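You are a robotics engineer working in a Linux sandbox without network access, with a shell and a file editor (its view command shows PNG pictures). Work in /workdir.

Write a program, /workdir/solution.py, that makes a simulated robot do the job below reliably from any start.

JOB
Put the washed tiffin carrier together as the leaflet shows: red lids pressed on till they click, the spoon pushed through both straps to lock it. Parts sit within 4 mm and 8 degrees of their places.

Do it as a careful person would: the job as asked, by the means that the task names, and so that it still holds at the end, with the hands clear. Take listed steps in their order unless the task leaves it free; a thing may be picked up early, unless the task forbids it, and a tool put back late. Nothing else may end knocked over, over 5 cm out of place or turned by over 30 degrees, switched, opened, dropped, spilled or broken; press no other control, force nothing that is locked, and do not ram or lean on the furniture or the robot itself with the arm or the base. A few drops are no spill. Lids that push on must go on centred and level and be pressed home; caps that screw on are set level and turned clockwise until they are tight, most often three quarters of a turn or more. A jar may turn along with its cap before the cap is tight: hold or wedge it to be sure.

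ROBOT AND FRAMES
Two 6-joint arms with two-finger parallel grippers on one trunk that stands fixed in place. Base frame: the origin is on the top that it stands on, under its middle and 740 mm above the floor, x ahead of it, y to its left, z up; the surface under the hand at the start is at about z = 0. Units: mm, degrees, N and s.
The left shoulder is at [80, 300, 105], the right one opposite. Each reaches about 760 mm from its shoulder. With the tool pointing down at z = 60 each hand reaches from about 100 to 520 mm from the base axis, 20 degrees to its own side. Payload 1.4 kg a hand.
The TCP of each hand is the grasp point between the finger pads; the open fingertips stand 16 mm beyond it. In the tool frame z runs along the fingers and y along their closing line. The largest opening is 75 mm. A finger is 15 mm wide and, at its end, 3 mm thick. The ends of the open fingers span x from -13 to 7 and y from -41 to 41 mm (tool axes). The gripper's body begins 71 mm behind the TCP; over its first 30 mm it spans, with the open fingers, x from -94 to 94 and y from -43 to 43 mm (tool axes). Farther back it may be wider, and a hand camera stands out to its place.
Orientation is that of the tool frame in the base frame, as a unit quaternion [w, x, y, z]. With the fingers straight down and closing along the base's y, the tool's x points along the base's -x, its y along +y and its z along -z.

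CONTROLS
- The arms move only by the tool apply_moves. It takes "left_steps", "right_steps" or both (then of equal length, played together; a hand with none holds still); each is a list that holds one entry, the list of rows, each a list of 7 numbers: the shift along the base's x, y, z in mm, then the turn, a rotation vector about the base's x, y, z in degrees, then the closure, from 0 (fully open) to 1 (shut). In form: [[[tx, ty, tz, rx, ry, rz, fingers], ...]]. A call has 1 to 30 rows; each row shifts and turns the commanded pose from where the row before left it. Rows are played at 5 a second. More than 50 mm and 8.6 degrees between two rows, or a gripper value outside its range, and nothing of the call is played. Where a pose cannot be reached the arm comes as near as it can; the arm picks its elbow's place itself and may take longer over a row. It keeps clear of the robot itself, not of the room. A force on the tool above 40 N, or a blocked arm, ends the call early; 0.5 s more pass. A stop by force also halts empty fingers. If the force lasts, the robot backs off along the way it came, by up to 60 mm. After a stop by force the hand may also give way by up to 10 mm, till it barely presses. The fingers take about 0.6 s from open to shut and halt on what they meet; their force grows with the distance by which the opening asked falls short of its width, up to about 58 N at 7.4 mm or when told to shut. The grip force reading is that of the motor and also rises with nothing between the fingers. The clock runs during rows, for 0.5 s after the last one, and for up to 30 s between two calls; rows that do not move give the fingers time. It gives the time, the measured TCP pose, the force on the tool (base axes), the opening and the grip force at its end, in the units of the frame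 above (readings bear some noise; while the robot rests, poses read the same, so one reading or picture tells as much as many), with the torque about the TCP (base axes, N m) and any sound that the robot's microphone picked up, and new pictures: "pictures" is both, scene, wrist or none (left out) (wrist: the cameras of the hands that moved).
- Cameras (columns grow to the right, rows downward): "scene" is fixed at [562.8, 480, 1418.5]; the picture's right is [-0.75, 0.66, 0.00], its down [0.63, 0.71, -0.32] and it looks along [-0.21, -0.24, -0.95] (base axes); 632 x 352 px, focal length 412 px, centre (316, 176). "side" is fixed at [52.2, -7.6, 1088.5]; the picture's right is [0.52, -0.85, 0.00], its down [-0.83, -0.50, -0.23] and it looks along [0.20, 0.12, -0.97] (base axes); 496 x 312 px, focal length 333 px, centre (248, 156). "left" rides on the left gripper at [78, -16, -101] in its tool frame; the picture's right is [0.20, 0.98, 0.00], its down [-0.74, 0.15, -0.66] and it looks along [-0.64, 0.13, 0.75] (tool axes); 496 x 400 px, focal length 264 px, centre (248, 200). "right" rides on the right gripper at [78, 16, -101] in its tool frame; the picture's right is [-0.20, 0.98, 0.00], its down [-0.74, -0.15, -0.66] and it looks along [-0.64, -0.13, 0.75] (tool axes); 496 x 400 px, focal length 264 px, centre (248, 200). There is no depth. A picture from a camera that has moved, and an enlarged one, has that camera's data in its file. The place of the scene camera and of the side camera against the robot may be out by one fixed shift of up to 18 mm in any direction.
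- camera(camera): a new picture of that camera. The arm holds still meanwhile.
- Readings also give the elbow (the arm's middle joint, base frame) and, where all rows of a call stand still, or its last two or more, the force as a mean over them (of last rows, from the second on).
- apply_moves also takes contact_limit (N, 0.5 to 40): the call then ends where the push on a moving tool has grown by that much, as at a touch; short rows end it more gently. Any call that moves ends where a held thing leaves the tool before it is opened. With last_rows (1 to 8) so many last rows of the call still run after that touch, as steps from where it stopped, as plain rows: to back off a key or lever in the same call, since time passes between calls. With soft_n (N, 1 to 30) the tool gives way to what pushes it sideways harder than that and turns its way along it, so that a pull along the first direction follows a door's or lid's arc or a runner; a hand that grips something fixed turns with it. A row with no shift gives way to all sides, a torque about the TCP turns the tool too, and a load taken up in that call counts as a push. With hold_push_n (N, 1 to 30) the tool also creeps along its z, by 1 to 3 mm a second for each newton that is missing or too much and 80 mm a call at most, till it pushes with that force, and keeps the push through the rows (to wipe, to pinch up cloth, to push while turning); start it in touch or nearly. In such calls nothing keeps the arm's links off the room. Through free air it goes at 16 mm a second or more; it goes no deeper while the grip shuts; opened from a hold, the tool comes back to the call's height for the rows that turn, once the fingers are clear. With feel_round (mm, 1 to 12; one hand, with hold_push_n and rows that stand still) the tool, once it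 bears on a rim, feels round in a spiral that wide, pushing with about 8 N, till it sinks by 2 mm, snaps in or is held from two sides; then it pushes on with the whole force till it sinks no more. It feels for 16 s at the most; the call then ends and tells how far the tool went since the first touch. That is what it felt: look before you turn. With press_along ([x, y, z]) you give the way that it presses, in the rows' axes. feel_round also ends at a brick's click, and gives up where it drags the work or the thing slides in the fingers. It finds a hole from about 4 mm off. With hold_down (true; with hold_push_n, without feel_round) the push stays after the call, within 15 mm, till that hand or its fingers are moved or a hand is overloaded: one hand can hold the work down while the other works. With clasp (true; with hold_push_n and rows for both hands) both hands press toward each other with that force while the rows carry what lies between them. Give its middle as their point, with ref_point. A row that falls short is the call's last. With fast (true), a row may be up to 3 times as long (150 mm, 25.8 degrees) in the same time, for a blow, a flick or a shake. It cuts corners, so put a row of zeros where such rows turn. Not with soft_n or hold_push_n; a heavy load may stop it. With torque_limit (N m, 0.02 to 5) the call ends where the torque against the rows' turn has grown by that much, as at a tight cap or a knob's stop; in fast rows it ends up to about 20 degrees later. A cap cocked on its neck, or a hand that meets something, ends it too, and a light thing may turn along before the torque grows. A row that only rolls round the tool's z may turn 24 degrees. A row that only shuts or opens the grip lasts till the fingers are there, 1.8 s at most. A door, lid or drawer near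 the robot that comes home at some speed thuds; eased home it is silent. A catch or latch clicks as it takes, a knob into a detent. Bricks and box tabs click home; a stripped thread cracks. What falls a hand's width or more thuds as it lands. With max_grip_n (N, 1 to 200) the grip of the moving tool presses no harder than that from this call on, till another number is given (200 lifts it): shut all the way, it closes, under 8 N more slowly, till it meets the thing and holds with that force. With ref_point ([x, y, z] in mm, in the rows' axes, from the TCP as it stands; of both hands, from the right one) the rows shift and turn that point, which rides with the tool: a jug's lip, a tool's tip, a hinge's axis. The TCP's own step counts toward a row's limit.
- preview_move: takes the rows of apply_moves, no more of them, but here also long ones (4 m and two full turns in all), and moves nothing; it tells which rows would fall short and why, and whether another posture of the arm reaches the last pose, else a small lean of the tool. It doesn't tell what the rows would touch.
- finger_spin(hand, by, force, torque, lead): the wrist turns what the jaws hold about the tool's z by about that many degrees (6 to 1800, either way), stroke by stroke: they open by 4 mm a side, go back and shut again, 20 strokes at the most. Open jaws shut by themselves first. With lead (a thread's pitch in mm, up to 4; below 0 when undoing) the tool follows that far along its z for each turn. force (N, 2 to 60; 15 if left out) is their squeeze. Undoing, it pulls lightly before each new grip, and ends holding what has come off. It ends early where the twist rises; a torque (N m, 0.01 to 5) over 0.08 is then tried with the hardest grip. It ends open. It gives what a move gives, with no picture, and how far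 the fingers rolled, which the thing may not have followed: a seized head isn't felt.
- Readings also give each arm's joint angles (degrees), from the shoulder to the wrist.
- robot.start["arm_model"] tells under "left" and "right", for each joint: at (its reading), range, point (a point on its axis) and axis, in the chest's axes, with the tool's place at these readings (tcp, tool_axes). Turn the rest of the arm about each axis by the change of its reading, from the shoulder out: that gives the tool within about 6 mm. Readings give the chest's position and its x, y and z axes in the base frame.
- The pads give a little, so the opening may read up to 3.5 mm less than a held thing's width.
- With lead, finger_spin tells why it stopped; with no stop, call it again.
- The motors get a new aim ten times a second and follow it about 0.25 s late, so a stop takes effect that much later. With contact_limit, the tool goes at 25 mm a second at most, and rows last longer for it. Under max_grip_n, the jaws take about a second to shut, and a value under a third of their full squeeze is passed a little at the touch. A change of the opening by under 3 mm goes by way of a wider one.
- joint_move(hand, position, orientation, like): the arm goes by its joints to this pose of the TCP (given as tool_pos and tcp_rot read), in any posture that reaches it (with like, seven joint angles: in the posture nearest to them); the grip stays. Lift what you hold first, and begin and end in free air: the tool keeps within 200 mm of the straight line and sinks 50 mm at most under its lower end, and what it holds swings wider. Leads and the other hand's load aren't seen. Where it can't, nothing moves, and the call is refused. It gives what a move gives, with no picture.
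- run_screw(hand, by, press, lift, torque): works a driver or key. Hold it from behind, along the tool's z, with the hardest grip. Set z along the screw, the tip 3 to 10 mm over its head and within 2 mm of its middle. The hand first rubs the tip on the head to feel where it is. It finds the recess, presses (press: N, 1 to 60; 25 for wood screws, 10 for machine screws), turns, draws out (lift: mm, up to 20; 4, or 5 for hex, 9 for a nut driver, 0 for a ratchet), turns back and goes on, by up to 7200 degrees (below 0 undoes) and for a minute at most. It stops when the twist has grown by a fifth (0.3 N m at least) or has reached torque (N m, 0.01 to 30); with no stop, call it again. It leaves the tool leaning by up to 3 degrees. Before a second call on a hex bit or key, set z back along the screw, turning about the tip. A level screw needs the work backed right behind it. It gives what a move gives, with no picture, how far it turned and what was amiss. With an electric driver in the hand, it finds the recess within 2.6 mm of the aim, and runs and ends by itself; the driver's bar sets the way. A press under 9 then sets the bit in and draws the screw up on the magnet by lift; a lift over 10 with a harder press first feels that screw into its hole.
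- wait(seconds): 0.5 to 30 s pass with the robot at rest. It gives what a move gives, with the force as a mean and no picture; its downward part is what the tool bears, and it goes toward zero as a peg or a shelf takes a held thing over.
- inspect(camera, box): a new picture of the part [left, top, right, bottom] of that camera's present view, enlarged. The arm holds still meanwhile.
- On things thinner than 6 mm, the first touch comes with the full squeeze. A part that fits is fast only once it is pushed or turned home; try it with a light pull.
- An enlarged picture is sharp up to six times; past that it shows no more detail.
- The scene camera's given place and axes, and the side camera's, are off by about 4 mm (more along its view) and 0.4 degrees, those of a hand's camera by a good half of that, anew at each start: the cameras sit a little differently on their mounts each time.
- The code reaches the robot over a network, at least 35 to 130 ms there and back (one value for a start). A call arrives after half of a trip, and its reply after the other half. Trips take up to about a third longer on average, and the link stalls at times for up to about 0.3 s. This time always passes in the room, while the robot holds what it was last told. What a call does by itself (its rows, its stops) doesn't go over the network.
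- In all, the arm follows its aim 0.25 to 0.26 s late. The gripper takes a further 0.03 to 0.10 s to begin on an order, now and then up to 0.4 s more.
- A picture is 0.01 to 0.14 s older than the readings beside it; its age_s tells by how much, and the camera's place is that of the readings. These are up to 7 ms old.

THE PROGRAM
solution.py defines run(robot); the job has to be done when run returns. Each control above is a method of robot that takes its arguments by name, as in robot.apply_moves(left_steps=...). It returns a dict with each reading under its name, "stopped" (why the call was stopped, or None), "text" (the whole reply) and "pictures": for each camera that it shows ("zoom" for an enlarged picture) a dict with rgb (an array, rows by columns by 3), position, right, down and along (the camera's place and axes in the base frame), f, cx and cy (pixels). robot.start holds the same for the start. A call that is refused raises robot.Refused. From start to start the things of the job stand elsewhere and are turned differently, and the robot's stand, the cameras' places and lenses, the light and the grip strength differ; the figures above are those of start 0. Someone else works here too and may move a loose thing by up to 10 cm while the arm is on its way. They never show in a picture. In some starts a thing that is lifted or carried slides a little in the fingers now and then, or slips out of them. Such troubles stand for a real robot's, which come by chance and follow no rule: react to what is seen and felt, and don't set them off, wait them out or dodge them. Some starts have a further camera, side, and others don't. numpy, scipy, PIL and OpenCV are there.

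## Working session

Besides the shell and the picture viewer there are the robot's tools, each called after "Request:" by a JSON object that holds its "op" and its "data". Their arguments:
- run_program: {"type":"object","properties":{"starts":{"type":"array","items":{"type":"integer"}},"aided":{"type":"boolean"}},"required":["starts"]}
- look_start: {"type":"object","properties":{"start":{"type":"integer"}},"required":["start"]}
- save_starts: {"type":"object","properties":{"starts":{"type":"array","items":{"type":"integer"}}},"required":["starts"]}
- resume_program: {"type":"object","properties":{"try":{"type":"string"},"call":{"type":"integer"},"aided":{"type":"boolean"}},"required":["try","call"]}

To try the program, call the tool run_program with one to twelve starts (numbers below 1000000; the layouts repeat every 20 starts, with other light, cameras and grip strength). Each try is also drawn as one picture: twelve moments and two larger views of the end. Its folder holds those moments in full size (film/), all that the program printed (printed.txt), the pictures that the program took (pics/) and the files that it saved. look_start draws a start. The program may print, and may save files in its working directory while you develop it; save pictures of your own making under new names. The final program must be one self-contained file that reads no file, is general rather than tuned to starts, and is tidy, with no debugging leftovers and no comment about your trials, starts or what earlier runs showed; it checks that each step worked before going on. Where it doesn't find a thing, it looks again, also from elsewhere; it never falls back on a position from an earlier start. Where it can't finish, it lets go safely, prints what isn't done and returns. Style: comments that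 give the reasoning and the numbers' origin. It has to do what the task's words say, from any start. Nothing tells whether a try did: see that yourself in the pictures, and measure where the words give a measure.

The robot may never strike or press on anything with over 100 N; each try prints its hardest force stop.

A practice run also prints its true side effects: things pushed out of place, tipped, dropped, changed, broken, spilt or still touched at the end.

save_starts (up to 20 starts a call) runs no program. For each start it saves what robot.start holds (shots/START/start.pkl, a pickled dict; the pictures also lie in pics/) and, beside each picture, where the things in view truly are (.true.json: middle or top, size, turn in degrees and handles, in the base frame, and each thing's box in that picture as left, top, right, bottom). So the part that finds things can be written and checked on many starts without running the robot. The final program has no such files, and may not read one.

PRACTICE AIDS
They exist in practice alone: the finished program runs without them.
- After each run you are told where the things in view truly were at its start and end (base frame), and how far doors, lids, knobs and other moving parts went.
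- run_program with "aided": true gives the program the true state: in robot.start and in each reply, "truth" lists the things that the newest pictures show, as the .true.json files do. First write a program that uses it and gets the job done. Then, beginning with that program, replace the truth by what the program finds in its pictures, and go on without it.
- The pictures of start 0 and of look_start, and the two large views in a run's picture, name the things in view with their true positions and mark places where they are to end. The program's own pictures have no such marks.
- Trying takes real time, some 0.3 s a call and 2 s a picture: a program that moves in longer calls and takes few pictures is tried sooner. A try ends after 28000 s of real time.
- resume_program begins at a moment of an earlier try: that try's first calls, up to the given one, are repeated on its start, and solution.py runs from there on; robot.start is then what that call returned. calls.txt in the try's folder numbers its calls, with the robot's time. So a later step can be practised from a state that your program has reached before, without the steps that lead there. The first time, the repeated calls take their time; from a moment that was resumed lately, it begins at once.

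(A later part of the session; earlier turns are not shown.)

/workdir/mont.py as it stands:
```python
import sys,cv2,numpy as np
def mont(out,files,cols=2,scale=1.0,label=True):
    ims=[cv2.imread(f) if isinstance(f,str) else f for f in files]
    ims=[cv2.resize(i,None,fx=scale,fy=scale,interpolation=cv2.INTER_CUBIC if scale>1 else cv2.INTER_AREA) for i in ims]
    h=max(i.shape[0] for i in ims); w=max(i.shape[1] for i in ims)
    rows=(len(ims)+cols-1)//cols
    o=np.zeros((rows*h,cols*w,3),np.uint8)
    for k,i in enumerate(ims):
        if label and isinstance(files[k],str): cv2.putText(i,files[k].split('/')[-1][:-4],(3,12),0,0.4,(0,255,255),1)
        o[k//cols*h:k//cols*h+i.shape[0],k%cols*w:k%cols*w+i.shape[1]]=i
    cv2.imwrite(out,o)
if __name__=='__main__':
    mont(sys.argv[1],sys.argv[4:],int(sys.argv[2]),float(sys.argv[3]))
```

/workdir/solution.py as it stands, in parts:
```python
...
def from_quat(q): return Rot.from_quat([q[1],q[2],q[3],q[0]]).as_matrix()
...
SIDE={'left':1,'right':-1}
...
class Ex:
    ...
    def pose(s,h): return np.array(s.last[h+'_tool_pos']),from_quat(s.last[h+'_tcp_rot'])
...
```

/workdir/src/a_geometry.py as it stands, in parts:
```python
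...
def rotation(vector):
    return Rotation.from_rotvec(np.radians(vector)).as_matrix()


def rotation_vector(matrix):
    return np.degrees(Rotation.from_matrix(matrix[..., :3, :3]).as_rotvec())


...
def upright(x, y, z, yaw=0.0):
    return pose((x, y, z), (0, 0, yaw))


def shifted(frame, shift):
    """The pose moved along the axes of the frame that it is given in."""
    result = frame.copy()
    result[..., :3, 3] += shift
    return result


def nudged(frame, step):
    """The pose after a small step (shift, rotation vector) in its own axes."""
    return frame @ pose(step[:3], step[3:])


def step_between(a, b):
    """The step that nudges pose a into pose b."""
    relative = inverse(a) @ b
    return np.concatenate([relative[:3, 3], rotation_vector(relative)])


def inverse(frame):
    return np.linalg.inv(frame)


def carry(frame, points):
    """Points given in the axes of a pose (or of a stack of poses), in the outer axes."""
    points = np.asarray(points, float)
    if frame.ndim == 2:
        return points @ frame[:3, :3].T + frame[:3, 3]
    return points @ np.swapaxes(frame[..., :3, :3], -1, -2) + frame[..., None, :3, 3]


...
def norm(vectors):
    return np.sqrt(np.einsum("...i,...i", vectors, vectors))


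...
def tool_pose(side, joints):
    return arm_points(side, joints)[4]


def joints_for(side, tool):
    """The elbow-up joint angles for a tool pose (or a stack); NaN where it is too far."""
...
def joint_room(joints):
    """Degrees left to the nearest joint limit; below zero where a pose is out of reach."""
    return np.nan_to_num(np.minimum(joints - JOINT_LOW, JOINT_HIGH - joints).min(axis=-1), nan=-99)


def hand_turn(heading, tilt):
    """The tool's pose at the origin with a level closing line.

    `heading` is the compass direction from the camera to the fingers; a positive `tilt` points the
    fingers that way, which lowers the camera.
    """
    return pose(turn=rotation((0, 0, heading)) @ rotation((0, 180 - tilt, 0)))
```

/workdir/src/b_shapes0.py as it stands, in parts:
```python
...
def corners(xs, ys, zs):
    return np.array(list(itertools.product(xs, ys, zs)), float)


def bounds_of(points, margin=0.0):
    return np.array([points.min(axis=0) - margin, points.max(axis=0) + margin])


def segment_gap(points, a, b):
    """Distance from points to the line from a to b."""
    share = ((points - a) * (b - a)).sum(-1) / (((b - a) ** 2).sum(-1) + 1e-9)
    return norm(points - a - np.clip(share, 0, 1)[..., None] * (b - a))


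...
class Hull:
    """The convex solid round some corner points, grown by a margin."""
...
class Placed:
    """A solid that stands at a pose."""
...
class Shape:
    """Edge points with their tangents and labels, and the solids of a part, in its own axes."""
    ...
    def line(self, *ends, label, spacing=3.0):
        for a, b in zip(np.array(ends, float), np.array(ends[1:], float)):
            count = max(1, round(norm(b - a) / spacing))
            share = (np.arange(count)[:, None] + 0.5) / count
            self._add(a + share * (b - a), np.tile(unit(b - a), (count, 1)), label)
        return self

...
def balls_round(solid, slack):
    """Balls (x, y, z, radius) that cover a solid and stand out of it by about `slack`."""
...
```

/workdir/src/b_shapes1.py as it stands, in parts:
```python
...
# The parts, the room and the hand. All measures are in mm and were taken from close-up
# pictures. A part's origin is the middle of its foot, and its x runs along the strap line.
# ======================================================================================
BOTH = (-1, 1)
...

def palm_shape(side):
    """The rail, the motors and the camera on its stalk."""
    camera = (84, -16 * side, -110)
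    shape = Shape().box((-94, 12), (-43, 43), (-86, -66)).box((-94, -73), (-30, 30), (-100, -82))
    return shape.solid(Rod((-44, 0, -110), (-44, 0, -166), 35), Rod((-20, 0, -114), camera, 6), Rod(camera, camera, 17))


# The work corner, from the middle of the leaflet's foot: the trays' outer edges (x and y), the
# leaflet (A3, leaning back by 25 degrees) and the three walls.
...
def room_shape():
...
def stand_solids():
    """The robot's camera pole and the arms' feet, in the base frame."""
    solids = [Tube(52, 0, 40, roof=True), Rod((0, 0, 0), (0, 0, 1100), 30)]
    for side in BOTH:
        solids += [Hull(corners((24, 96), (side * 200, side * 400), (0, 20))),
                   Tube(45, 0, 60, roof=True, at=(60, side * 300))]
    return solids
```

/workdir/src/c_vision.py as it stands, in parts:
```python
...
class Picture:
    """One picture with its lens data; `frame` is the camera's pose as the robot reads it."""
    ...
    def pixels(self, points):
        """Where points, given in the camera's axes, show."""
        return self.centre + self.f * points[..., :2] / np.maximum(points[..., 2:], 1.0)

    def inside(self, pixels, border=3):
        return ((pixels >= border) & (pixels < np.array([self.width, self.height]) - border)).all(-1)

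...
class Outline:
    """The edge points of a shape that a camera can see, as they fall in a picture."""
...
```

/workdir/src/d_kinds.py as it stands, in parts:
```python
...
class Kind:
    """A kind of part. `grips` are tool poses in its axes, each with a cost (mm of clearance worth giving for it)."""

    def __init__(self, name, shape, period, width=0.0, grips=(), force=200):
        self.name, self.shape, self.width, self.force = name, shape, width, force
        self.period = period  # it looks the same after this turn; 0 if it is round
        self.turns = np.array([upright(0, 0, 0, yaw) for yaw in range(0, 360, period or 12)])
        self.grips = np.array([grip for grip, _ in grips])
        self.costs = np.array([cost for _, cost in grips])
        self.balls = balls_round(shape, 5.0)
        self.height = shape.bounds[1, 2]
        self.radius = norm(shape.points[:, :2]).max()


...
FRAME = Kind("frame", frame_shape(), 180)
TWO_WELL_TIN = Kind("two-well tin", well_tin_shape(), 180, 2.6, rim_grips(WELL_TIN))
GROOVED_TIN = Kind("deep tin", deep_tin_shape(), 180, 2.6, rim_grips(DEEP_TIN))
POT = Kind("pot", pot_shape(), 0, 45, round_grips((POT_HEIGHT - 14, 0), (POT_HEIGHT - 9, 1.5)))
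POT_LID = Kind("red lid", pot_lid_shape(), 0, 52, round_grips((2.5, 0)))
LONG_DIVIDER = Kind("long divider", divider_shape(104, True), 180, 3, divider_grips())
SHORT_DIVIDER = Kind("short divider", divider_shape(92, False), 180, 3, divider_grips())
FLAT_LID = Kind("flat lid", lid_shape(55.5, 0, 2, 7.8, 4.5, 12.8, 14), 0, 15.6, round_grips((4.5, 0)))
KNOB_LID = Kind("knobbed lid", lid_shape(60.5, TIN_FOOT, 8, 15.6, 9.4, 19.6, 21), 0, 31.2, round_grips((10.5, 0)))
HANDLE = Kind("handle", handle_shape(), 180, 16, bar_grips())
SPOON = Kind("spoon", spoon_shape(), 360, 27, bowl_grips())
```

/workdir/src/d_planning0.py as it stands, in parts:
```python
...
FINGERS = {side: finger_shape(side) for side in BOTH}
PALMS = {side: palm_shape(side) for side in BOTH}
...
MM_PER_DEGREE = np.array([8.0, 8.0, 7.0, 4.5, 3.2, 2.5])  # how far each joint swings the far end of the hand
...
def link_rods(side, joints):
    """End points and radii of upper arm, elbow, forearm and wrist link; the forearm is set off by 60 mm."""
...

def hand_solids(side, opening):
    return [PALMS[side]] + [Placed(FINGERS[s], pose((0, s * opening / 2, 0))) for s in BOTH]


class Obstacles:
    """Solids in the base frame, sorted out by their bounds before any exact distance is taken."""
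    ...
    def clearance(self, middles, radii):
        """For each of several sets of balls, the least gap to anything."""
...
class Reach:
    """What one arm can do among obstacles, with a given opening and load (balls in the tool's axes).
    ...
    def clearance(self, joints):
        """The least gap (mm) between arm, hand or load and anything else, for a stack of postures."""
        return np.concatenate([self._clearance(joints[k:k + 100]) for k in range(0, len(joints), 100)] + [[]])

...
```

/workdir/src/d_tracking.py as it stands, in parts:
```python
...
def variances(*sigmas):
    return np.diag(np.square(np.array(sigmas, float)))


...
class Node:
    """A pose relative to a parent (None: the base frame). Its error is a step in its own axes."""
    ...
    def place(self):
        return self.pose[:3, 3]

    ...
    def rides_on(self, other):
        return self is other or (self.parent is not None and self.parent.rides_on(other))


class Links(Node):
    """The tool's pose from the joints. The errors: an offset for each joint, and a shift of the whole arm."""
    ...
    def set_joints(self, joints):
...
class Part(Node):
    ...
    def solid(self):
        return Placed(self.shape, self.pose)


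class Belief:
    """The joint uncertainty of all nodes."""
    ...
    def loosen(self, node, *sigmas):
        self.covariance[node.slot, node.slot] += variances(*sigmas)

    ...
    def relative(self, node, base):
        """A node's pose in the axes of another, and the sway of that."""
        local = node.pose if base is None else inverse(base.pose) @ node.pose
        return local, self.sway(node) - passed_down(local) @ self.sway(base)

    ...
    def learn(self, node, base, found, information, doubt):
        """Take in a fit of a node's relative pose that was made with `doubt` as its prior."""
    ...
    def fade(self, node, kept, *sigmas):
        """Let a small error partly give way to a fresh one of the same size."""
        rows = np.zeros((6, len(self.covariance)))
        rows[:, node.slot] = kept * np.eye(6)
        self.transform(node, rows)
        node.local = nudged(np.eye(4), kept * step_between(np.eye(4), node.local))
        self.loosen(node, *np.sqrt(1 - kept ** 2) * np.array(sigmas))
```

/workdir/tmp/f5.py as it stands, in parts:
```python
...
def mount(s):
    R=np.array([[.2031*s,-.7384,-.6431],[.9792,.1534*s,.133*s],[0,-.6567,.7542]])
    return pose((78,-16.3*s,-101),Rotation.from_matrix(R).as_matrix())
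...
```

```bash
cd /workdir && python3 - <<'E'
s=open('src/b_shapes1.py').read()
a=s.index('def palm_shape'); b=s.index('# The work corner')
s=s[:a]+'''def finger_edges(opening, side):
    """What a hand's own camera sees of its fingers; the two differ a little at their roots."""
    shape = Shape()
    outer = {-1: [(6, 25.3, -55.9), (6.1, 25.2, -64)], 1: [(5.6, 23.6, -50.8), (4.6, 24.6, -71)]}
    inner = [(5, 0, 12.9), (-5.1, 0, 12.8), (-20, 0.2, -4), (-36.7, 1.4, -22), (-49.4, 2.3, -36)]
    for finger in BOTH:
        for edge in ([(6, 0, 12.9), (6, 2.7, 12.9), (6.2, 7.5, -14.1)] + outer[finger], inner):
            shape.line(*[(x, side * finger * (opening / 2 + y), z) for x, y, z in edge], label="finger")
    return shape


def camera_mount(side):
    """The hand camera's pose in the tool's axes, as the robot's description gives it."""
    axes = [[0.2031 * side, -0.7384, -0.6431], [0.9792, 0.1534 * side, 0.133 * side], [0, -0.6567, 0.7542]]
    return pose((78, -16.3 * side, -101), Rotation.from_matrix(axes).as_matrix())


RAIL = Hull(corners((-94, 12), (-43, 43), (-86, -66)))


def palm_shape(side):
    """The rail, the motors and the camera on its stalk."""
    camera = (84, -16 * side, -110)
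    shape = Shape(RAIL).box((-94, -73), (-30, 30), (-100, -82))
    return shape.solid(Rod((-44, 0, -110), (-44, 0, -166), 35), Rod((-20, 0, -114), camera, 6), Rod(camera, camera, 17))


'''+s[b:]
open('src/b_shapes1.py','w').write(s)
s=open('src/d_planning0.py').read()
s=s.replace('''def hand_solids(side, opening):
    return [PALMS[side]] + [Placed(FINGERS[s], pose((0, s * opening / 2, 0))) for s in BOTH]


''','')
open('src/d_planning0.py','w').write(s)
E
cat > src/e_arm.py <<'E'

# ======================================================================================
# The arms
# ======================================================================================

WIDE_OPEN = 75.0
# Upright over its foot, an arm hides little from the cameras and is out of the other's way.
REST = np.array([0.0, -15, 50, 25, 90, 0])
WOBBLE = (0.4, 0.4, 0.4, 0.12, 0.12, 0.12)  # what fixed joint offsets leave unexplained (mm, degrees)
MOST_LAG = np.array([1.6, 2.5, 2.5, 3.0, 2.5, 3.0])  # degrees; more than friction and load explain


class Trouble(Exception):
    """A step didn't go as planned."""


class Arm:
    """One arm: what it reads, what it was last told (`aim`), and what the filter makes of it."""

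    def __init__(self, name, belief, reply):
        self.name, self.side, self.belief = name, SIDE[name], belief
        # The readings are off most at the wrist: the tool is said to lie 2 to 6 degrees from them.
        self.links = belief.add(Links(self.side, self.joints_in(reply)), 0.5, 0.5, 0.5, 3.5, 1.3, 2.5, 3, 3, 3)
        self.tool = belief.add(Node(self.links, np.eye(4)), *WOBBLE)
        self.camera = belief.add(Node(self.tool, camera_mount(self.side)), 1.3, 1.3, 2.8, 0.2, 0.2, 0.2)
        self.aim, self.opening, self.held = self.joints, WIDE_OPEN, None
        self.note(reply)

    @property
    def joints(self):
        return self.links.joints

    def joints_in(self, reply):
        """The tool's pose is read more finely than the joint angles, so these are worked out from it."""
        w, x, y, z = reply[f"{self.name}_tcp_rot"]
        joints = joints_for(self.side, pose(reply[f"{self.name}_tool_pos"], Rotation.from_quat([x, y, z, w]).as_matrix()))
        listed = np.delete(reply[f"{self.name}_joint angles"], 2)
        return joints if np.abs(joints - listed).max() < 1.5 else listed

    def note(self, reply):
        joints = self.joints_in(reply)
        moved = norm((joints - self.joints) * MM_PER_DEGREE)
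        if moved > 2:
            self.belief.fade(self.tool, np.exp(-moved / 300), *WOBBLE)
        self.links.set_joints(joints)
        self.width = reply[f"{self.name}_grip_width"]
        self.force = np.array(reply[f"{self.name}_contact_force"])

    def joints_to(self, tool):
        """The readings at which the tool truly has this pose."""
        links = shifted(tool @ inverse(self.tool.local), -self.links.shift)
        return joints_for(self.side, links) - self.links.offsets

    def miss(self, tool, point):
        """How far a point of the tool is from where this pose has it, and the turn that is missing."""
        here = self.tool.pose
        return carry(tool, point) - carry(here, point), rotation_vector(tool[:3, :3] @ here[:3, :3].T)

    def fingers(self):
        return [Placed(FINGERS[s], self.tool.pose @ pose((0, s * self.width / 2, 0))) for s in BOTH]

    def rods(self):
        rods = link_rods(self.side, self.joints + self.links.offsets)
        return [Rod(a + self.links.shift, b + self.links.shift, radius) for a, b, radius in rods]

    def solids(self):
        return self.rods() + self.fingers() + [Placed(PALMS[self.side], self.tool.pose)]
E
cat > src/f_cell.py <<'E'

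# ======================================================================================
# Moving and looking
# ======================================================================================

CLUTTER = 48.0  # a hand on its way stays above this level, in case a thing has been moved unseen
FIT_FLOOR = variances(0.15, 0.15, 0.15, 0.06, 0.06, 0.06)  # the shapes are no truer than this
SEEN = 0.62  # a part counts as seen if this share of its outline lies on edges


class Cell:
    """The robot and what it believes of the things around it."""

    def __init__(self, robot):
        self.robot, self.belief = robot, Belief()
        self.arms = [Arm(name, self.belief, robot.start) for name in SIDE]
        self.parts, self.room, self.stand = [], None, stand_solids()
        self.lenses = {name: Picture(data) for name, data in robot.start["pictures"].items()}
        self.sounds = ""
        for arm in self.arms:
            self.see_fingers(arm, self.lenses[arm.name])

    def other(self, arm):
        return self.arms[arm is self.arms[0]]

    def note(self, reply):
        for arm in self.arms:
            arm.note(reply)
        self.sounds += " ".join(str(value) for key, value in reply.items() if "sound" in key)

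    # ---- what is in the way

    def solids(self, without=()):
        """The room and the parts, save those that ride on the given nodes."""
        room = [Placed(solid, self.room.pose) for solid in self.room.shape.solids] if self.room else []
        parts = [part.solid for part in self.parts if not any(part.rides_on(node) for node in without)]
        return self.stand + room + parts

    def reach(self, arm, opening, without=(), load=None, extra=(), alone=False):
        """`alone` plans as if the other arm were at rest."""
        solids = self.solids([arm.tool, *without]) + list(extra) + ([] if alone else self.other(arm).solids())
        return Reach(arm.side, arm.links.offsets, arm.links.shift, solids, opening, load)

    def reach_on_the_way(self, arm, alone=False):
        load = None
        if arm.held:
            load = np.column_stack([carry(arm.held.local, arm.held.kind.balls[:, :3]), arm.held.kind.balls[:, 3]])
        return self.reach(arm, max(arm.width, arm.opening), load=load, alone=alone)

    # ---- moving

    def play(self, arm, postures, **options):
        """Command these postures one after the other, a row each. Returns why it ended early, if it did."""
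        closure = float(np.clip(1 - arm.opening / WIDE_OPEN, 0, 1))
        tools = tool_pose(arm.side, np.array([arm.aim, *postures]))
        turns = rotation_vector(tools[1:, :3, :3] @ np.swapaxes(tools[:-1, :3, :3], 1, 2))
        rows = [[*step, closure] for step in np.hstack([np.diff(tools[:, :3, 3], axis=0), turns]).round(4).tolist()]
        for first in range(0, len(rows), 30):
            reply = self.robot.apply_moves(**{f"{arm.name}_steps": [rows[first:first + 30]]}, **options)
            self.note(reply)
            ended = reply["stopped"] or next((key for key in reply if "out of reach" in key), None)
            if ended:
                arm.aim = arm.joints  # after a stop the rows count from where the arm is
                return ended
        arm.aim = postures[-1]
        return None

    def pause(self):
        self.note(self.robot.wait(seconds=0.5))

    def set_opening(self, arm, opening):
        arm.opening = min(opening, WIDE_OPEN)
        self.play(arm, [arm.aim, arm.aim])

    def travel(self, arm, goal):
        """Go to a posture by a free way."""
        reach = self.reach_on_the_way(arm)
        reach.obstacles = Obstacles(reach.obstacles.solids + [Hull(corners((-2e3, 2e3), (-2e3, 2e3), (-9, CLUTTER - 24)))])
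        way = reach.way(arm.joints, goal) or reach.way(arm.joints, goal, margin=10.0)
        if way is None:
            raise Trouble(f"no free way for the {arm.name} arm")
        pace, postures = (0.8 if arm.held else 1.0), []
        for a, b in zip(way, way[1:]):
            # Rows stay well under 50 mm and 8.6 degrees. They are halved at either end, and a row
            # of rest follows, so that the trailing arm doesn't cut the corner.
            tools = tool_pose(arm.side, np.linspace(a, b, 11))
            steps = inverse(tools[:-1]) @ tools[1:]
            count = int(10 * max(norm(steps[:, :3, 3]).max() / 44, norm(rotation_vector(steps)).max() / 7.8) / pace) + 1
            shares = np.append(np.arange(count) + 0.5, [count, count]) / count
            postures += list(a + shares[:, None] * (b - a))
        ended = self.play(arm, postures)
        if ended:
            raise Trouble(f"the {arm.name} arm was stopped on its way: {ended}")

    def rest(self, arm):
        if norm((arm.joints - REST) * MM_PER_DEGREE) > 60:
            self.travel(arm, REST)

    def glide(self, arm, tool, stride=8.0, point=(0, 0, 0), **options):
        """Move straight toward a true pose of the tool.

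        Friction and load leave the arm off its aim. That lag is taken to last, so that repeated
        moves work it off. The wrist's joints stick most; while the tool's turn is right, a small
        miss of `point` is made up by the three big joints alone.
        """
        change = arm.joints_to(tool) - arm.joints
        if not np.isfinite(change).all():
            raise Trouble(f"the {arm.name} arm can't reach that far")
        shift, turn = arm.miss(tool, point)
        if norm(shift) < 2.5 and norm(turn) < 0.45:
            places = carry(tool_pose(arm.side, arm.joints + np.eye(4, 6, -1)), [point])[:, 0]
            change = np.append(np.linalg.solve((places[1:] - places[0]).T, shift), [0, 0, 0])
        goal = arm.joints + change + np.clip(arm.aim - arm.joints, -MOST_LAG, MOST_LAG)
        start, end = tool_pose(arm.side, np.array([arm.aim, goal]))
        step = step_between(start, end)
        count = int(max(norm(step[:3]) / stride, norm(step[3:]) / 4)) + 1
        postures = joints_for(arm.side, np.array([nudged(start, step * (k + 1) / count) for k in range(count)]))
        if joint_room(postures).min() < -4:
            raise Trouble(f"the {arm.name} arm can't reach that far")
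        return self.play(arm, list(postures), **options)

    def settle(self, arm, tool, tolerance, point=(0, 0, 0), tries=6, weights=(1, 1, 0.6)):
        """Glide till a point of the tool is within the tolerance of its place. Returns the miss that is left."""
        for attempt in range(tries + 1):
            shift, turn = arm.miss(tool, point)
            miss = norm(shift * weights)
            if attempt == tries or (miss < tolerance and norm(turn) < 0.5 + tolerance / 4):
                return miss
            ended = self.glide(arm, tool, point=point)
            if ended:
                raise Trouble(f"the {arm.name} hand was stopped: {ended}")

    # ---- looking

    def snap(self, name, box=None):
        if box is None:
            return Picture(self.robot.camera(camera=name)["pictures"][name])
        return Picture(self.robot.inspect(camera=name, box=[int(side) for side in box])["pictures"]["zoom"])

    def photograph(self, arm, *parts):
        """A picture of these parts, enlarged to about two pixels a millimetre if they are far away."""
        self.pause()
        lens, size = self.lenses[arm.name], np.array(self.lenses[arm.name].rgb.shape[1::-1])
        points = np.vstack([carry(self.belief.relative(part, arm.camera)[0], part.shape.points[::5]) for part in parts])
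        distance = max(points[:, 2].min(), 50)
        doubt = max(np.sqrt(np.trace(self.belief.doubt(part, arm.camera)[:3, :3])) for part in parts)
        low, high = np.clip(bounds_of(lens.pixels(points), (12 + 2 * doubt) * lens.f / distance), 0, size)
        share = max(((high - low) / size).max(), lens.f / distance / 2.2)
        if share > 0.75:
            return self.snap(arm.name)
        corner = np.clip((low + high - share * size) / 2, 0, size * (1 - share))
        return self.snap(arm.name, [*corner, *(corner + share * size)])

    def blockers(self, camera, part):
        """The solids that may stand between a camera and a part, in the camera's axes."""
        solids = self.stand + [other.solid for other in self.parts if other is not part]
        if self.room and part is not self.room:
            solids.append(Placed(self.room.shape.solids[0], self.room.pose))  # the leaflet
        for arm in self.arms:
            solids += arm.fingers() + [Placed(RAIL, arm.tool.pose)] if camera is arm.camera else arm.solids()
        low, high = np.array([solid.bounds for solid in solids]).transpose(1, 0, 2)
        ends = carry(part.pose, bounds_of(part.shape.points))
        near = segment_gap((low + high) / 2, camera.place, ends.mean(axis=0)) < (norm(high - low) + norm(ends[1] - ends[0])) / 2
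        back = inverse(camera.pose)
        return [(solid, back) for solid, chosen in zip(solids, near) if chosen]

    def see_fingers(self, arm, picture):
        """The fingers' outline tells how the camera sits on its mount."""
        guess, doubt = self.belief.relative(arm.tool, arm.camera)[0], self.belief.doubt(arm.tool, arm.camera) + FIT_FLOOR
        fit = fit_pose(picture, finger_edges(arm.width, arm.side), guess, doubt)
        if fit and fit.support > 0.45:
            self.belief.learn(arm.tool, arm.camera, fit.in_camera, fit.information, doubt)

    def see(self, picture, camera, part, play=None, enough=SEEN):
        """Fit a part in a picture and learn from it. Returns the fit, or None if the part isn't there.

        If it doesn't fit well where it should be, it may have shifted by `play` (six sigmas).
        """
        guess, blockers = self.belief.relative(part, camera)[0], self.blockers(camera, part)
        doubt = self.belief.doubt(part, camera) + FIT_FLOOR
        fit = fit_pose(picture, part.shape, guess, doubt, blockers)
        if play is not None and not (fit and fit.support > 0.85 and fit.surprise < 10):
            wider = fit_pose(picture, part.shape, guess, doubt + variances(*play), blockers)
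            if wider and wider.support >= enough and (not fit or wider.score > fit.score + 0.03):
                self.belief.loosen(part, *play)
                fit, doubt = wider, doubt + variances(*play)
        if not fit or fit.support < enough or fit.surprise > 40:
            return None
        self.belief.learn(part, camera, fit.in_camera, fit.information, doubt)
        return fit

    def viewpoints(self, arm, spot, distances=(210, 290, 400)):
        """Free postures from which the hand's camera has a spot in view just beyond the fingertips."""
        tools = []
        for heading, slope, distance in itertools.product(range(0, 360, 20), (20, 35, 50, 65, 80), distances):
            # The camera looks 41 degrees ahead of the fingers; they leave its view free up to 8 degrees short of that.
            camera = hand_turn(heading, 69 - slope) @ arm.camera.local
            sight = rotation((0, 0, heading)) @ rotation((0, slope, 0)) @ [1, 0, 0]
            tools.append(shifted(hand_turn(heading, 69 - slope), spot - distance * sight - camera[:3, 3]))
        reach = self.reach_on_the_way(arm)
        tools = np.array(tools)
        tools = tools[(tools[:, 2, 3] > CLUTTER + 25) & (reach.room(reach.joints(tools)) > 6)]
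        joints = reach.joints(tools)
        return joints[reach.clearance(joints) > 26]
E
cat > src/z_debug.py <<'E'

# ---------------- development only ----------------
import pickle, time, sys, traceback
np.set_printoptions(suppress=True, linewidth=200, precision=2)
LOG = open('log.txt', 'w'); STATE = dict(n=0, t=0.0, pic=0)
def say(*a): print(f"[{STATE['n']} {STATE['t']:.0f}s]", *a, file=LOG, flush=True)
class Spy:
    def __init__(s, r): s.r = r; s.start = r.start; s.Refused = r.Refused; s.truth = r.start.get('truth')
    def __getattr__(s, name):
        def call(**k):
            STATE['n'] += 1; reply = getattr(s.r, name)(**k); STATE['t'] = reply.get('time_s', STATE['t'])
            if reply.get('truth'): s.truth = reply['truth']
            odd = {a: b for a, b in reply.items() if b is not None and not (a.startswith(('left_', 'right_', 'chest')) or a in ('text', 'time_s', 'pictures', 'truth') or 'joints allow' in a)}
            if odd: say('  reply', odd)
            return reply
        return call
_snap = Cell.snap
def snap(self, name, box=None):
    p = _snap(self, name, box); p.n = STATE['n']; p.name = name; return p
Cell.snap = snap
_see = Cell.see
def see(self, picture, camera, part, *a, **k):
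    guess = self.belief.relative(part, camera)[0]; doubt = self.belief.doubt(part, camera); blockers = self.blockers(camera, part); before = part.local
    t = time.process_time(); global fit_pose; fits = []; plain = fit_pose
    def spy(*a, **k): f = plain(*a, **k); fits.append(f); return f
    fit_pose = spy
    try: fit = _see(self, picture, camera, part, *a, **k)
    finally: fit_pose = plain
    f = fit or max((f for f in fits if f), key=lambda f: f.score, default=None); n = getattr(picture, 'n', 0)
    say(f"  see {n} {part.kind.name}:", 'OK' if fit else 'NO', [f and (round(f.support, 2), round(f.surprise), f.count) for f in fits], f and step_between(guess, f.in_camera), 'sd', np.sqrt(np.diag(doubt)), 'own', step_between(before, part.local), f"{time.process_time()-t:.1f}s")
    STATE.setdefault('sees', []).append(dict(n=n, kind=part.kind.name, guess=guess, doubt=doubt, found=f and f.in_camera, ok=bool(fit), f=picture.f, centre=picture.centre, blockers=[(describe(s), T) for s, T in blockers], pixels=f and Outline(picture, part.shape, f.in_camera, blockers).pixels.astype(np.float32), matched=f and f.matched))
    with open('sees.pkl', 'ab') as out: pickle.dump(STATE['sees'].pop(), out)
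    return fit
Cell.see = see
def shapes_by_name():
    d = {k: v.shape for k, v in globals().items() if isinstance(v, Kind)}
    d.update({f'F{s}': FINGERS[s] for s in BOTH}); d.update({f'P{s}': PALMS[s] for s in BOTH}); d['RAIL'] = RAIL; return d
def describe(s):
    if isinstance(s, Placed): return next((k for k, v in shapes_by_name().items() if v is s.inner), None), s.frame
    return ('rod', s.a, s.b, s.radius) if isinstance(s, Rod) else (None, None)
def truth_parts(cell, noise=5):
    names = {'tiffin frame': FRAME, 'two-well tin': TWO_WELL_TIN, 'pickle pot': POT, 'deep grooved tin': GROOVED_TIN, 'long divider': LONG_DIVIDER, 'short divider': SHORT_DIVIDER, 'flat inner lid': FLAT_LID, 'black-knobbed lid': KNOB_LID, 'carrying handle': HANDLE, 'locking spoon': SPOON, 'pickle pot lid': POT_LID}
    rng = np.random.default_rng(0); seen = set()
    for x in cell.robot.truth:
        k = names[x['name']]
        if (k, tuple(x['centre'])) in seen: continue
        seen.add((k, tuple(x['centre'])))
        T = upright(*(np.array(x['centre'][:2]) + rng.normal(size=2) * noise), x['foot_top_z'][0] + (3 if k is SPOON else 0), x['yaw'] + rng.normal() * noise / 2)
        p = cell.belief.add(Part(k, None, T), noise * 1.3, noise * 1.3, .2, .1, .1, noise if k.period else .1); cell.parts.append(p); p.true = x
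    knob = [p for p in cell.parts if p.kind is KNOB_LID][0]
    cell.room = cell.belief.add(Part(ROOM, None, upright(550, 150, 0) if knob.place[1] > 420 else upright(500, 0, 0)), 3, 3, .01, .01, .01, .3)
E
cat >> src/d_kinds.py <<'E'
ROOM = Kind("room", room_shape(), 360)
E
python3 - <<'E'
s=open('/workdir/src/d_kinds.py').read()
s=s.replace("self.balls = balls_round(shape, 5.0)","self.balls = balls_round(shape, 5.0) if grips else None").replace("width=0.0, grips=(), force=200):","width=0.0, grips=()):").replace("self.name, self.shape, self.width, self.force = name, shape, width, force","self.name, self.shape, self.width = name, shape, width")
open('/workdir/src/d_kinds.py','w').write(s)
E
cat > build.sh <<'E'
#!/bin/bash
# build.sh [experiment.py] : development build; build.sh final : the final program
cd /workdir
if [ "$1" = final ]; then cat src/[a-y]_*.py > solution.py; else cat src/[a-z]_*.py $1 > solution.py; fi
python3 -m py_compile solution.py && wc -l solution.py
E
chmod +x build.sh
cat > e7.py <<'E'
def run(robot):
    cell = Cell(Spy(robot)); out = []
    for arm in cell.arms:
        say(arm.name, step_between(camera_mount(arm.side), arm.camera.local))
        cell.rest(arm)
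    for name in ('scene', 'side'):
        if name not in cell.lenses: continue
        lens = cell.lenses[name]; cell.snap(name)
        size = np.array([lens.width, lens.height])
        grid = np.array([(x, y, 0) for x in range(-60, 700, 20) for y in range(-500, 620, 20)], float)
        seen = carry(inverse(lens.frame), grid); px = lens.pixels(seen); ok = lens.inside(px, 0); px = px[ok]
        share = lens.f / np.median(seen[:, 2]) / (0.95 if name == 'scene' else .8)
        low, high = bounds_of(px); tile = share * size; n = np.ceil((high - low) / tile / .92).astype(int)
        for i in range(n[0]):
            for j in range(n[1]):
                c = low + (high - low - tile) * np.array([i, j]) / np.maximum(n - 1, 1); c = np.clip(c, 0, size - tile)
                if ((px > c) & (px < c + tile)).all(1).sum() > 15: cell.snap(name, [*c, *(c + tile)])
        print(name, n, STATE['n'], [a.joints.round() for a in cell.arms])
E
./build.sh e7.py
```

```text
1475 solution.py
```

Request:
{"op": "run_program", "data": {"starts": [0,1], "aided": true}}

```text
start 0: the program ran to its end; ended at 13 s after 25 calls; force stops 0; side effects: none; picture: runs/009_start0/film.png
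truly, at the start (base frame, mm): tiffin frame middle [350.0, 150.0, 92.0], turned -90.0 degrees; two-well tin middle [290.0, 330.0, 28.0], turned -50.0 degrees; pickle pot middle [149.0, -2.0, 15.0], turned -73.0 degrees; pickle pot middle [112.0, -107.0, 15.0], turned 62.0 degrees; two-well tin middle [290.0, 490.0, 28.0], turned -50.0 degrees; pickle pot middle [374.0, -381.0, 15.0], turned -99.0 degrees; pickle pot middle [295.0, -219.0, 19.0], turned -90.0 degrees; deep grooved tin middle [450.0, 330.0, 33.0], turned -50.0 degrees; long divider middle [495.0, -180.0, 18.0], turned -90.0 degrees; short divider middle [445.0, -180.0, 18.0], turned -90.0 degrees; flat inner lid middle [468.0, -25.0, 11.0], turned -90.0 degrees; black-knobbed lid middle [450.0, 490.0, 15.0], turned -90.0 degrees; carrying handle middle [340.0, -287.0, 32.0], turned 0.0 degrees; locking spoon middle [235.0, -90.0, 14.0], turned -90.0 degrees; pickle pot lid middle [368.0, 15.0, 9.0], turned -90.0 degrees; pickle pot lid middle [309.0, -64.0, 9.0], turned 92.0 degrees
truly, at the end (base frame, mm): tiffin frame middle [350.0, 150.0, 92.0], turned -90.0 degrees; two-well tin middle [290.0, 330.0, 28.0], turned -50.0 degrees; pickle pot middle [149.0, -2.0, 15.0], turned -73.0 degrees; pickle pot middle [112.0, -107.0, 15.0], turned 62.0 degrees; two-well tin middle [290.0, 490.0, 28.0], turned -50.0 degrees; pickle pot middle [374.0, -381.0, 15.0], turned -99.0 degrees; pickle pot middle [295.0, -219.0, 19.0], turned -90.0 degrees; deep grooved tin middle [450.0, 330.0, 33.0], turned -50.0 degrees; long divider middle [495.0, -180.0, 18.0], turned -90.0 degrees; short divider middle [445.0, -180.0, 18.0], turned -90.0 degrees; flat inner lid middle [468.0, -25.0, 11.0], turned -90.0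 degrees; black-knobbed lid middle [450.0, 490.0, 15.0], turned -90.0 degrees; carrying handle middle [340.0, -287.0, 32.0], turned 0.0 degrees; locking spoon middle [235.0, -90.0, 14.0], turned -90.0 degrees; pickle pot lid middle [368.0, 15.0, 9.0], turned -90.0 degrees; pickle pot lid middle [309.0, -64.0, 9.0], turned 92.0 degrees
scene [3 4] 15 [array([  0., -15.,  50.,  25.,  90.,   0.]), array([ -0., -15.,  49.,  26.,  89.,   1.])]
side [3 3] 25 [array([  0., -15.,  50.,  25.,  90.,   0.]), array([ -0., -15.,  49.,  26.,  89.,   1.])]

start 1: the program ran to its end; ended at 11 s after 21 calls; force stops 0; side effects: none; picture: runs/009_start1/film.png
truly, at the start (base frame, mm): tiffin frame middle [350.0, 150.0, 92.0], turned -90.0 degrees; two-well tin middle [290.0, 330.0, 28.0], turned -50.0 degrees; pickle pot middle [246.0, 113.0, 15.0], turned 122.0 degrees; pickle pot middle [72.0, 89.0, 15.0], turned -161.0 degrees; two-well tin middle [290.0, 490.0, 28.0], turned -50.0 degrees; pickle pot middle [295.0, -141.0, 19.0], turned -90.0 degrees; pickle pot middle [212.0, -373.0, 15.0], turned 88.0 degrees; deep grooved tin middle [450.0, 330.0, 33.0], turned -50.0 degrees; long divider middle [495.0, -180.0, 18.0], turned -90.0 degrees; short divider middle [445.0, -180.0, 18.0], turned -90.0 degrees; flat inner lid middle [629.0, -222.0, 7.0], turned 123.0 degrees; black-knobbed lid middle [450.0, 490.0, 15.0], turned -90.0 degrees; carrying handle middle [340.0, -287.0, 32.0], turned 0.0 degrees; locking spoon middle [235.0, -90.0, 14.0], turned -90.0 degrees; pickle pot lid middle [368.0, 15.0, 9.0], turned -90.0 degrees; pickle pot lid middle [161.0, 118.0, 5.0], turned -108.0 degrees
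truly, at the end (base frame, mm): tiffin frame middle [350.0, 150.0, 92.0], turned -90.0 degrees; two-well tin middle [290.0, 330.0, 28.0], turned -50.0 degrees; pickle pot middle [246.0, 113.0, 15.0], turned 122.0 degrees; pickle pot middle [72.0, 89.0, 15.0], turned -161.0 degrees; two-well tin middle [290.0, 490.0, 28.0], turned -50.0 degrees; pickle pot middle [295.0, -141.0, 19.0], turned -90.0 degrees; pickle pot middle [212.0, -373.0, 15.0], turned 88.0 degrees; deep grooved tin middle [450.0, 330.0, 33.0], turned -50.0 degrees; long divider middle [495.0, -180.0, 18.0], turned -90.0 degrees; short divider middle [445.0, -180.0, 18.0], turned -90.0 degrees; flat inner lid middle [629.0, -222.0, 7.0], turned 123.0 degrees; black-knobbed lid middle [450.0, 490.0, 15.0], turned -90.0 degrees; carrying handle middle [340.0, -287.0, 32.0], turned 0.0 degrees; locking spoon middle [235.0, -90.0, 14.0], turned -90.0 degrees; pickle pot lid middle [368.0, 15.0, 9.0], turned -90.0 degrees; pickle pot lid middle [161.0, 118.0, 5.0], turned -108.0 degrees
scene [3 3] 12 [array([ -0., -15.,  50.,  26.,  89.,   1.]), array([ -1., -15.,  50.,  26.,  90.,   0.])]
side [2 4] 21 [array([ -0., -15.,  50.,  26.,  89.,   1.]), array([ -1., -15.,  50.,  26.,  90.,   0.])]
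```

```bash
cd /workdir && wc -l src/*; cat runs/009_start*/log.txt; ls runs/009_start1/pics | tr '\n' ' '; python3 mont.py tmp/a.png 3 1 runs/009_start0/pics/003_scene.png runs/009_start0/pics/008_zoom.png runs/009_start0/pics/011_zoom.png runs/009_start1/pics/003_scene.png runs/009_start1/pics/007_zoom.png runs/009_start1/pics/008_zoom.png && echo done
```

```text
  159 src/a_geometry.py
  200 src/b_shapes0.py
  191 src/b_shapes1.py
  205 src/c_vision.py
   70 src/d_kinds.py
  150 src/d_planning0.py
  160 src/d_tracking.py
   67 src/e_arm.py
  204 src/f_cell.py
   51 src/z_debug.py
 1457 total
[0 0s] left [ 0.08 -1.08 -0.83 -0.11 -0.03  0.02]
[1 5s] right [-0.68 -0.14 -4.17 -0.02 -0.16 -0.13]
[3 10s]   reply {'taken': ''}
[4 10s]   reply {'3.45 times; it has an f, cx and cy of its own': ''}
[5 10s]   reply {'3.45 times; it has an f, cx and cy of its own': ''}
[6 10s]   reply {'3.45 times; it has an f, cx and cy of its own': ''}
[7 10s]   reply {'3.45 times; it has an f, cx and cy of its own': ''}
[8 10s]   reply {'3.45 times; it has an f, cx and cy of its own': ''}
[9 10s]   reply {'3.45 times; it has an f, cx and cy of its own': ''}
[10 10s]   reply {'3.45 times; it has an f, cx and cy of its own': ''}
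[11 10s]   reply {'3.45 times; it has an f, cx and cy of its own': ''}
[12 10s]   reply {'3.45 times; it has an f, cx and cy of its own': ''}
[13 10s]   reply {'3.45 times; it has an f, cx and cy of its own': ''}
[14 10s]   reply {'3.45 times; it has an f, cx and cy of its own': ''}
[15 10s]   reply {'3.45 times; it has an f, cx and cy of its own': ''}
[16 10s]   reply {'taken': ''}
[17 10s]   reply {'2.68 times; it has an f, cx and cy of its own': ''}
[18 10s]   reply {'2.68 times; it has an f, cx and cy of its own': ''}
[19 10s]   reply {'2.68 times; it has an f, cx and cy of its own': ''}
[20 10s]   reply {'2.68 times; it has an f, cx and cy of its own': ''}
[21 10s]   reply {'2.68 times; it has an f, cx and cy of its own': ''}
[22 10s]   reply {'2.68 times; it has an f, cx and cy of its own': ''}
[23 10s]   reply {'2.68 times; it has an f, cx and cy of its own': ''}
[24 10s]   reply {'2.68 times; it has an f, cx and cy of its own': ''}
[25 10s]   reply {'2.68 times; it has an f, cx and cy of its own': ''}
[0 0s] left [-0.47  1.03 -3.51 -0.22 -0.06 -0.05]
[1 5s]   reply {'head pan, tilt': [14.2, 57.2]}
[1 5s] right [-0.87 -0.53  0.94  0.06 -0.13 -0.03]
[2 10s]   reply {'head pan, tilt': [14.2, 57.2]}
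[3 10s]   reply {'taken': ''}
[4 10s]   reply {'3.26 times; it has an f, cx and cy of its own': ''}
[5 10s]   reply {'3.26 times; it has an f, cx and cy of its own': ''}
[6 10s]   reply {'3.26 times; it has an f, cx and cy of its own': ''}
[7 10s]   reply {'3.26 times; it has an f, cx and cy of its own': ''}
[8 10s]   reply {'3.26 times; it has an f, cx and cy of its own': ''}
[9 10s]   reply {'3.26 times; it has an f, cx and cy of its own': ''}
[10 10s]   reply {'3.26 times; it has an f, cx and cy of its own': ''}
[11 10s]   reply {'3.26 times; it has an f, cx and cy of its own': ''}
[12 10s]   reply {'3.26 times; it has an f, cx and cy of its own': ''}
[13 10s]   reply {'taken': ''}
[14 10s]   reply {'3.42 times; it has an f, cx and cy of its own': ''}
[15 10s]   reply {'3.42 times; it has an f, cx and cy of its own': ''}
[16 10s]   reply {'3.42 times; it has an f, cx and cy of its own': ''}
[17 10s]   reply {'3.42 times; it has an f, cx and cy of its own': ''}
[18 10s]   reply {'3.42 times; it has an f, cx and cy of its own': ''}
[19 10s]   reply {'3.42 times; it has an f, cx and cy of its own': ''}
[20 10s]   reply {'3.42 times; it has an f, cx and cy of its own': ''}
[21 10s]   reply {'3.42 times; it has an f, cx and cy of its own': ''}
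000_left.json 000_left.png 000_right.json 000_right.png 000_scene.json 000_scene.png 000_side.json 000_side.png 004_scene.json 004_scene.png 005_zoom.json 005_zoom.png 006_zoom.json 006_zoom.png 007_zoom.json 007_zoom.png 008_zoom.json 008_zoom.png 009_zoom.json 009_zoom.png 010_zoom.json 010_zoom.png 011_zoom.json 011_zoom.png 012_zoom.json 012_zoom.png 013_zoom.json 013_zoom.png 014_side.json 014_side.png 015_zoom.json 015_zoom.png 016_zoom.json 016_zoom.png 017_zoom.json 017_zoom.png 018_zoom.json 018_zoom.png 019_zoom.json 019_zoom.png 020_zoom.json 020_zoom.png 021_zoom.json 021_zoom.png 022_zoom.json 022_zoom.png [ WARN:0@0.008] global loadsave.cpp:275 findDecoder imread_('runs/009_start0/pics/003_scene.png'): can't open/read file: check file path/integrity
[ WARN:0@0.022] global loadsave.cpp:275 findDecoder imread_('runs/009_start1/pics/003_scene.png'): can't open/read file: check file path/integrity
Traceback (most recent call last):
  File "/workdir/mont.py", line 13, in <module>
    mont(sys.argv[1],sys.argv[4:],int(sys.argv[2]),float(sys.argv[3]))
    ~~~~^^^^^^^^^^^^^^^^^^^^^^^^^^^^^^^^^^^^^^^^^^^^^^^^^^^^^^^^^^^^^^
  File "/workdir/mont.py", line 4, in mont
    ims=[cv2.resize(i,None,fx=scale,fy=scale,interpolation=cv2.INTER_CUBIC if scale>1 else cv2.INTER_AREA) for i in ims]
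         ~~~~~~~~~~^^^^^^^^^^^^^^^^^^^^^^^^^^^^^^^^^^^^^^^^^^^^^^^^^^^^^^^^^^^^^^^^^^^^^^^^^^^^^^^^^^^^^^^
cv2.error: OpenCV(4.12.0) /io/opencv/modules/imgproc/src/resize.cpp:4208: error: (-215:Assertion failed) !ssize.empty() in function 'resize'
```

View /workdir/tmp/a.png

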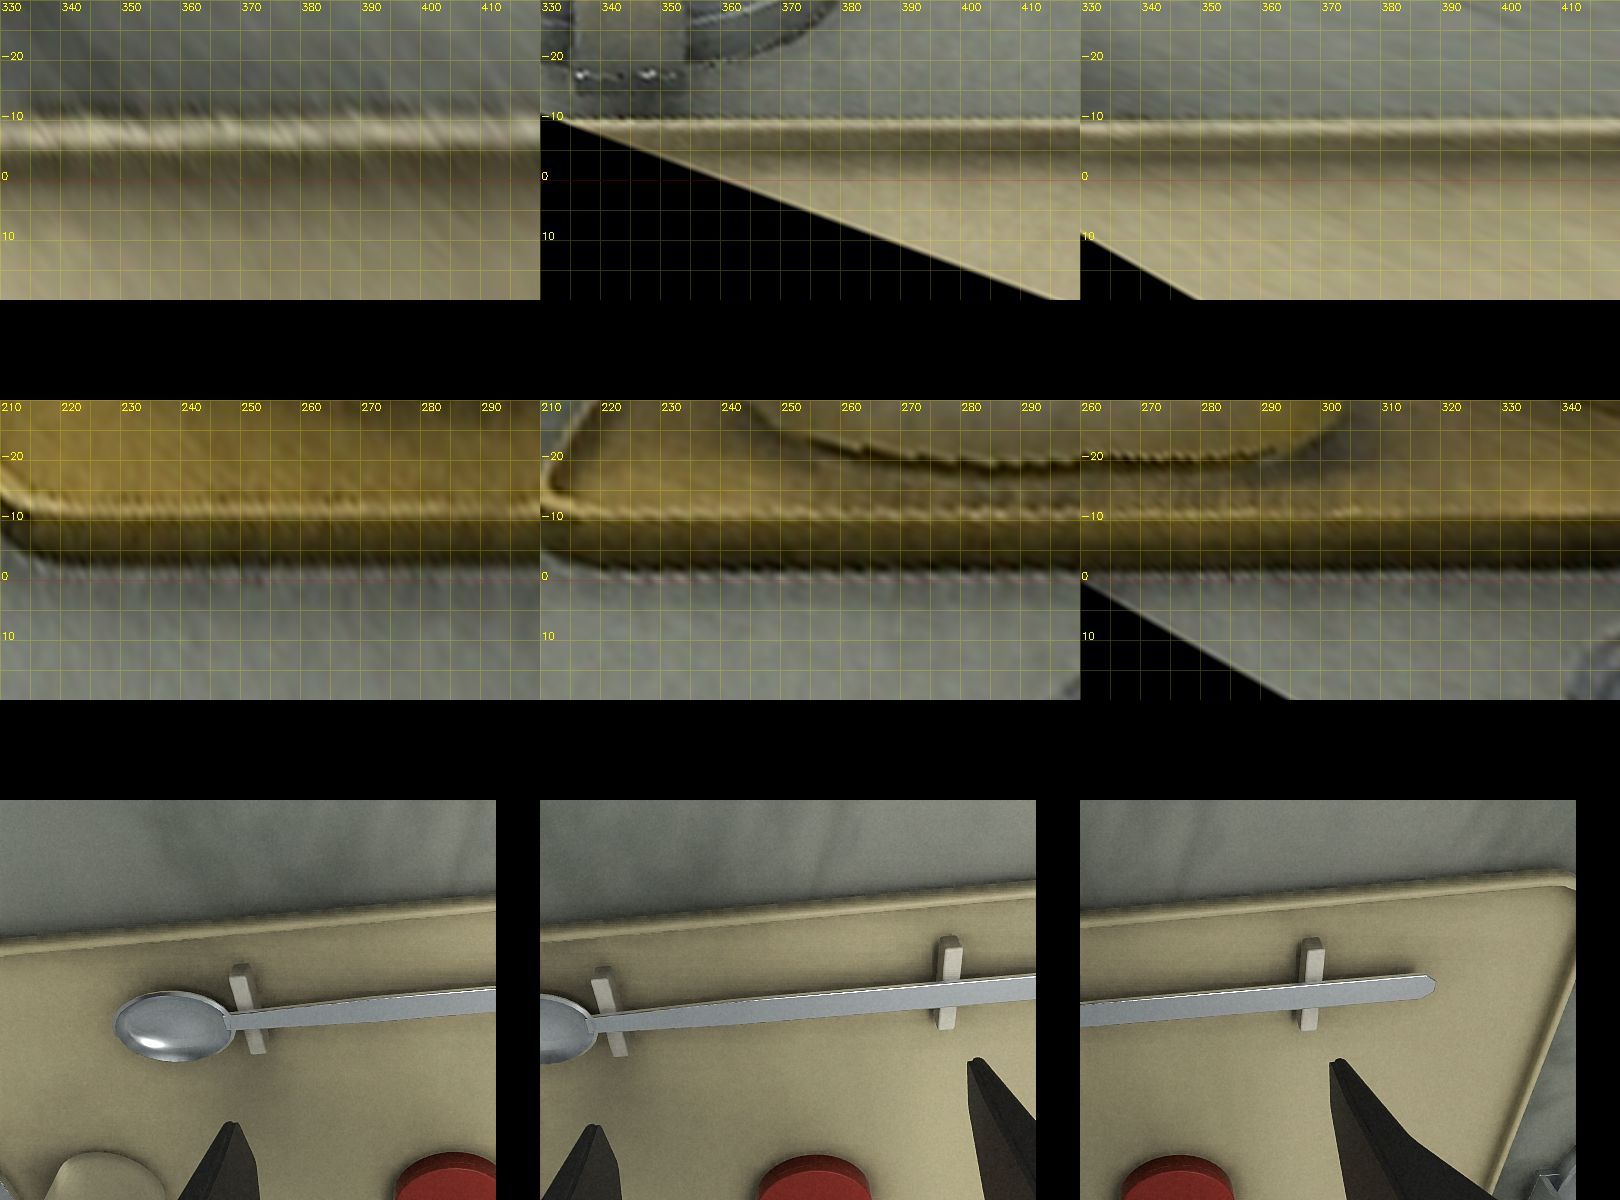

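```bash
cd /workdir && rm -f tmp/a.png; sed -i "s/or 'joints allow' in a)/or 'joints allow' in a or 'times; it' in a or a in ('taken', 'head pan, tilt'))/" src/z_debug.py; python3 mont.py tmp/a.png 3 1 runs/009_start0/pics/004_scene.png runs/009_start0/pics/009_zoom.png runs/009_start0/pics/012_zoom.png runs/009_start1/pics/004_scene.png runs/009_start1/pics/008_zoom.png runs/009_start1/pics/009_zoom.png && echo done
```

```text
done
```

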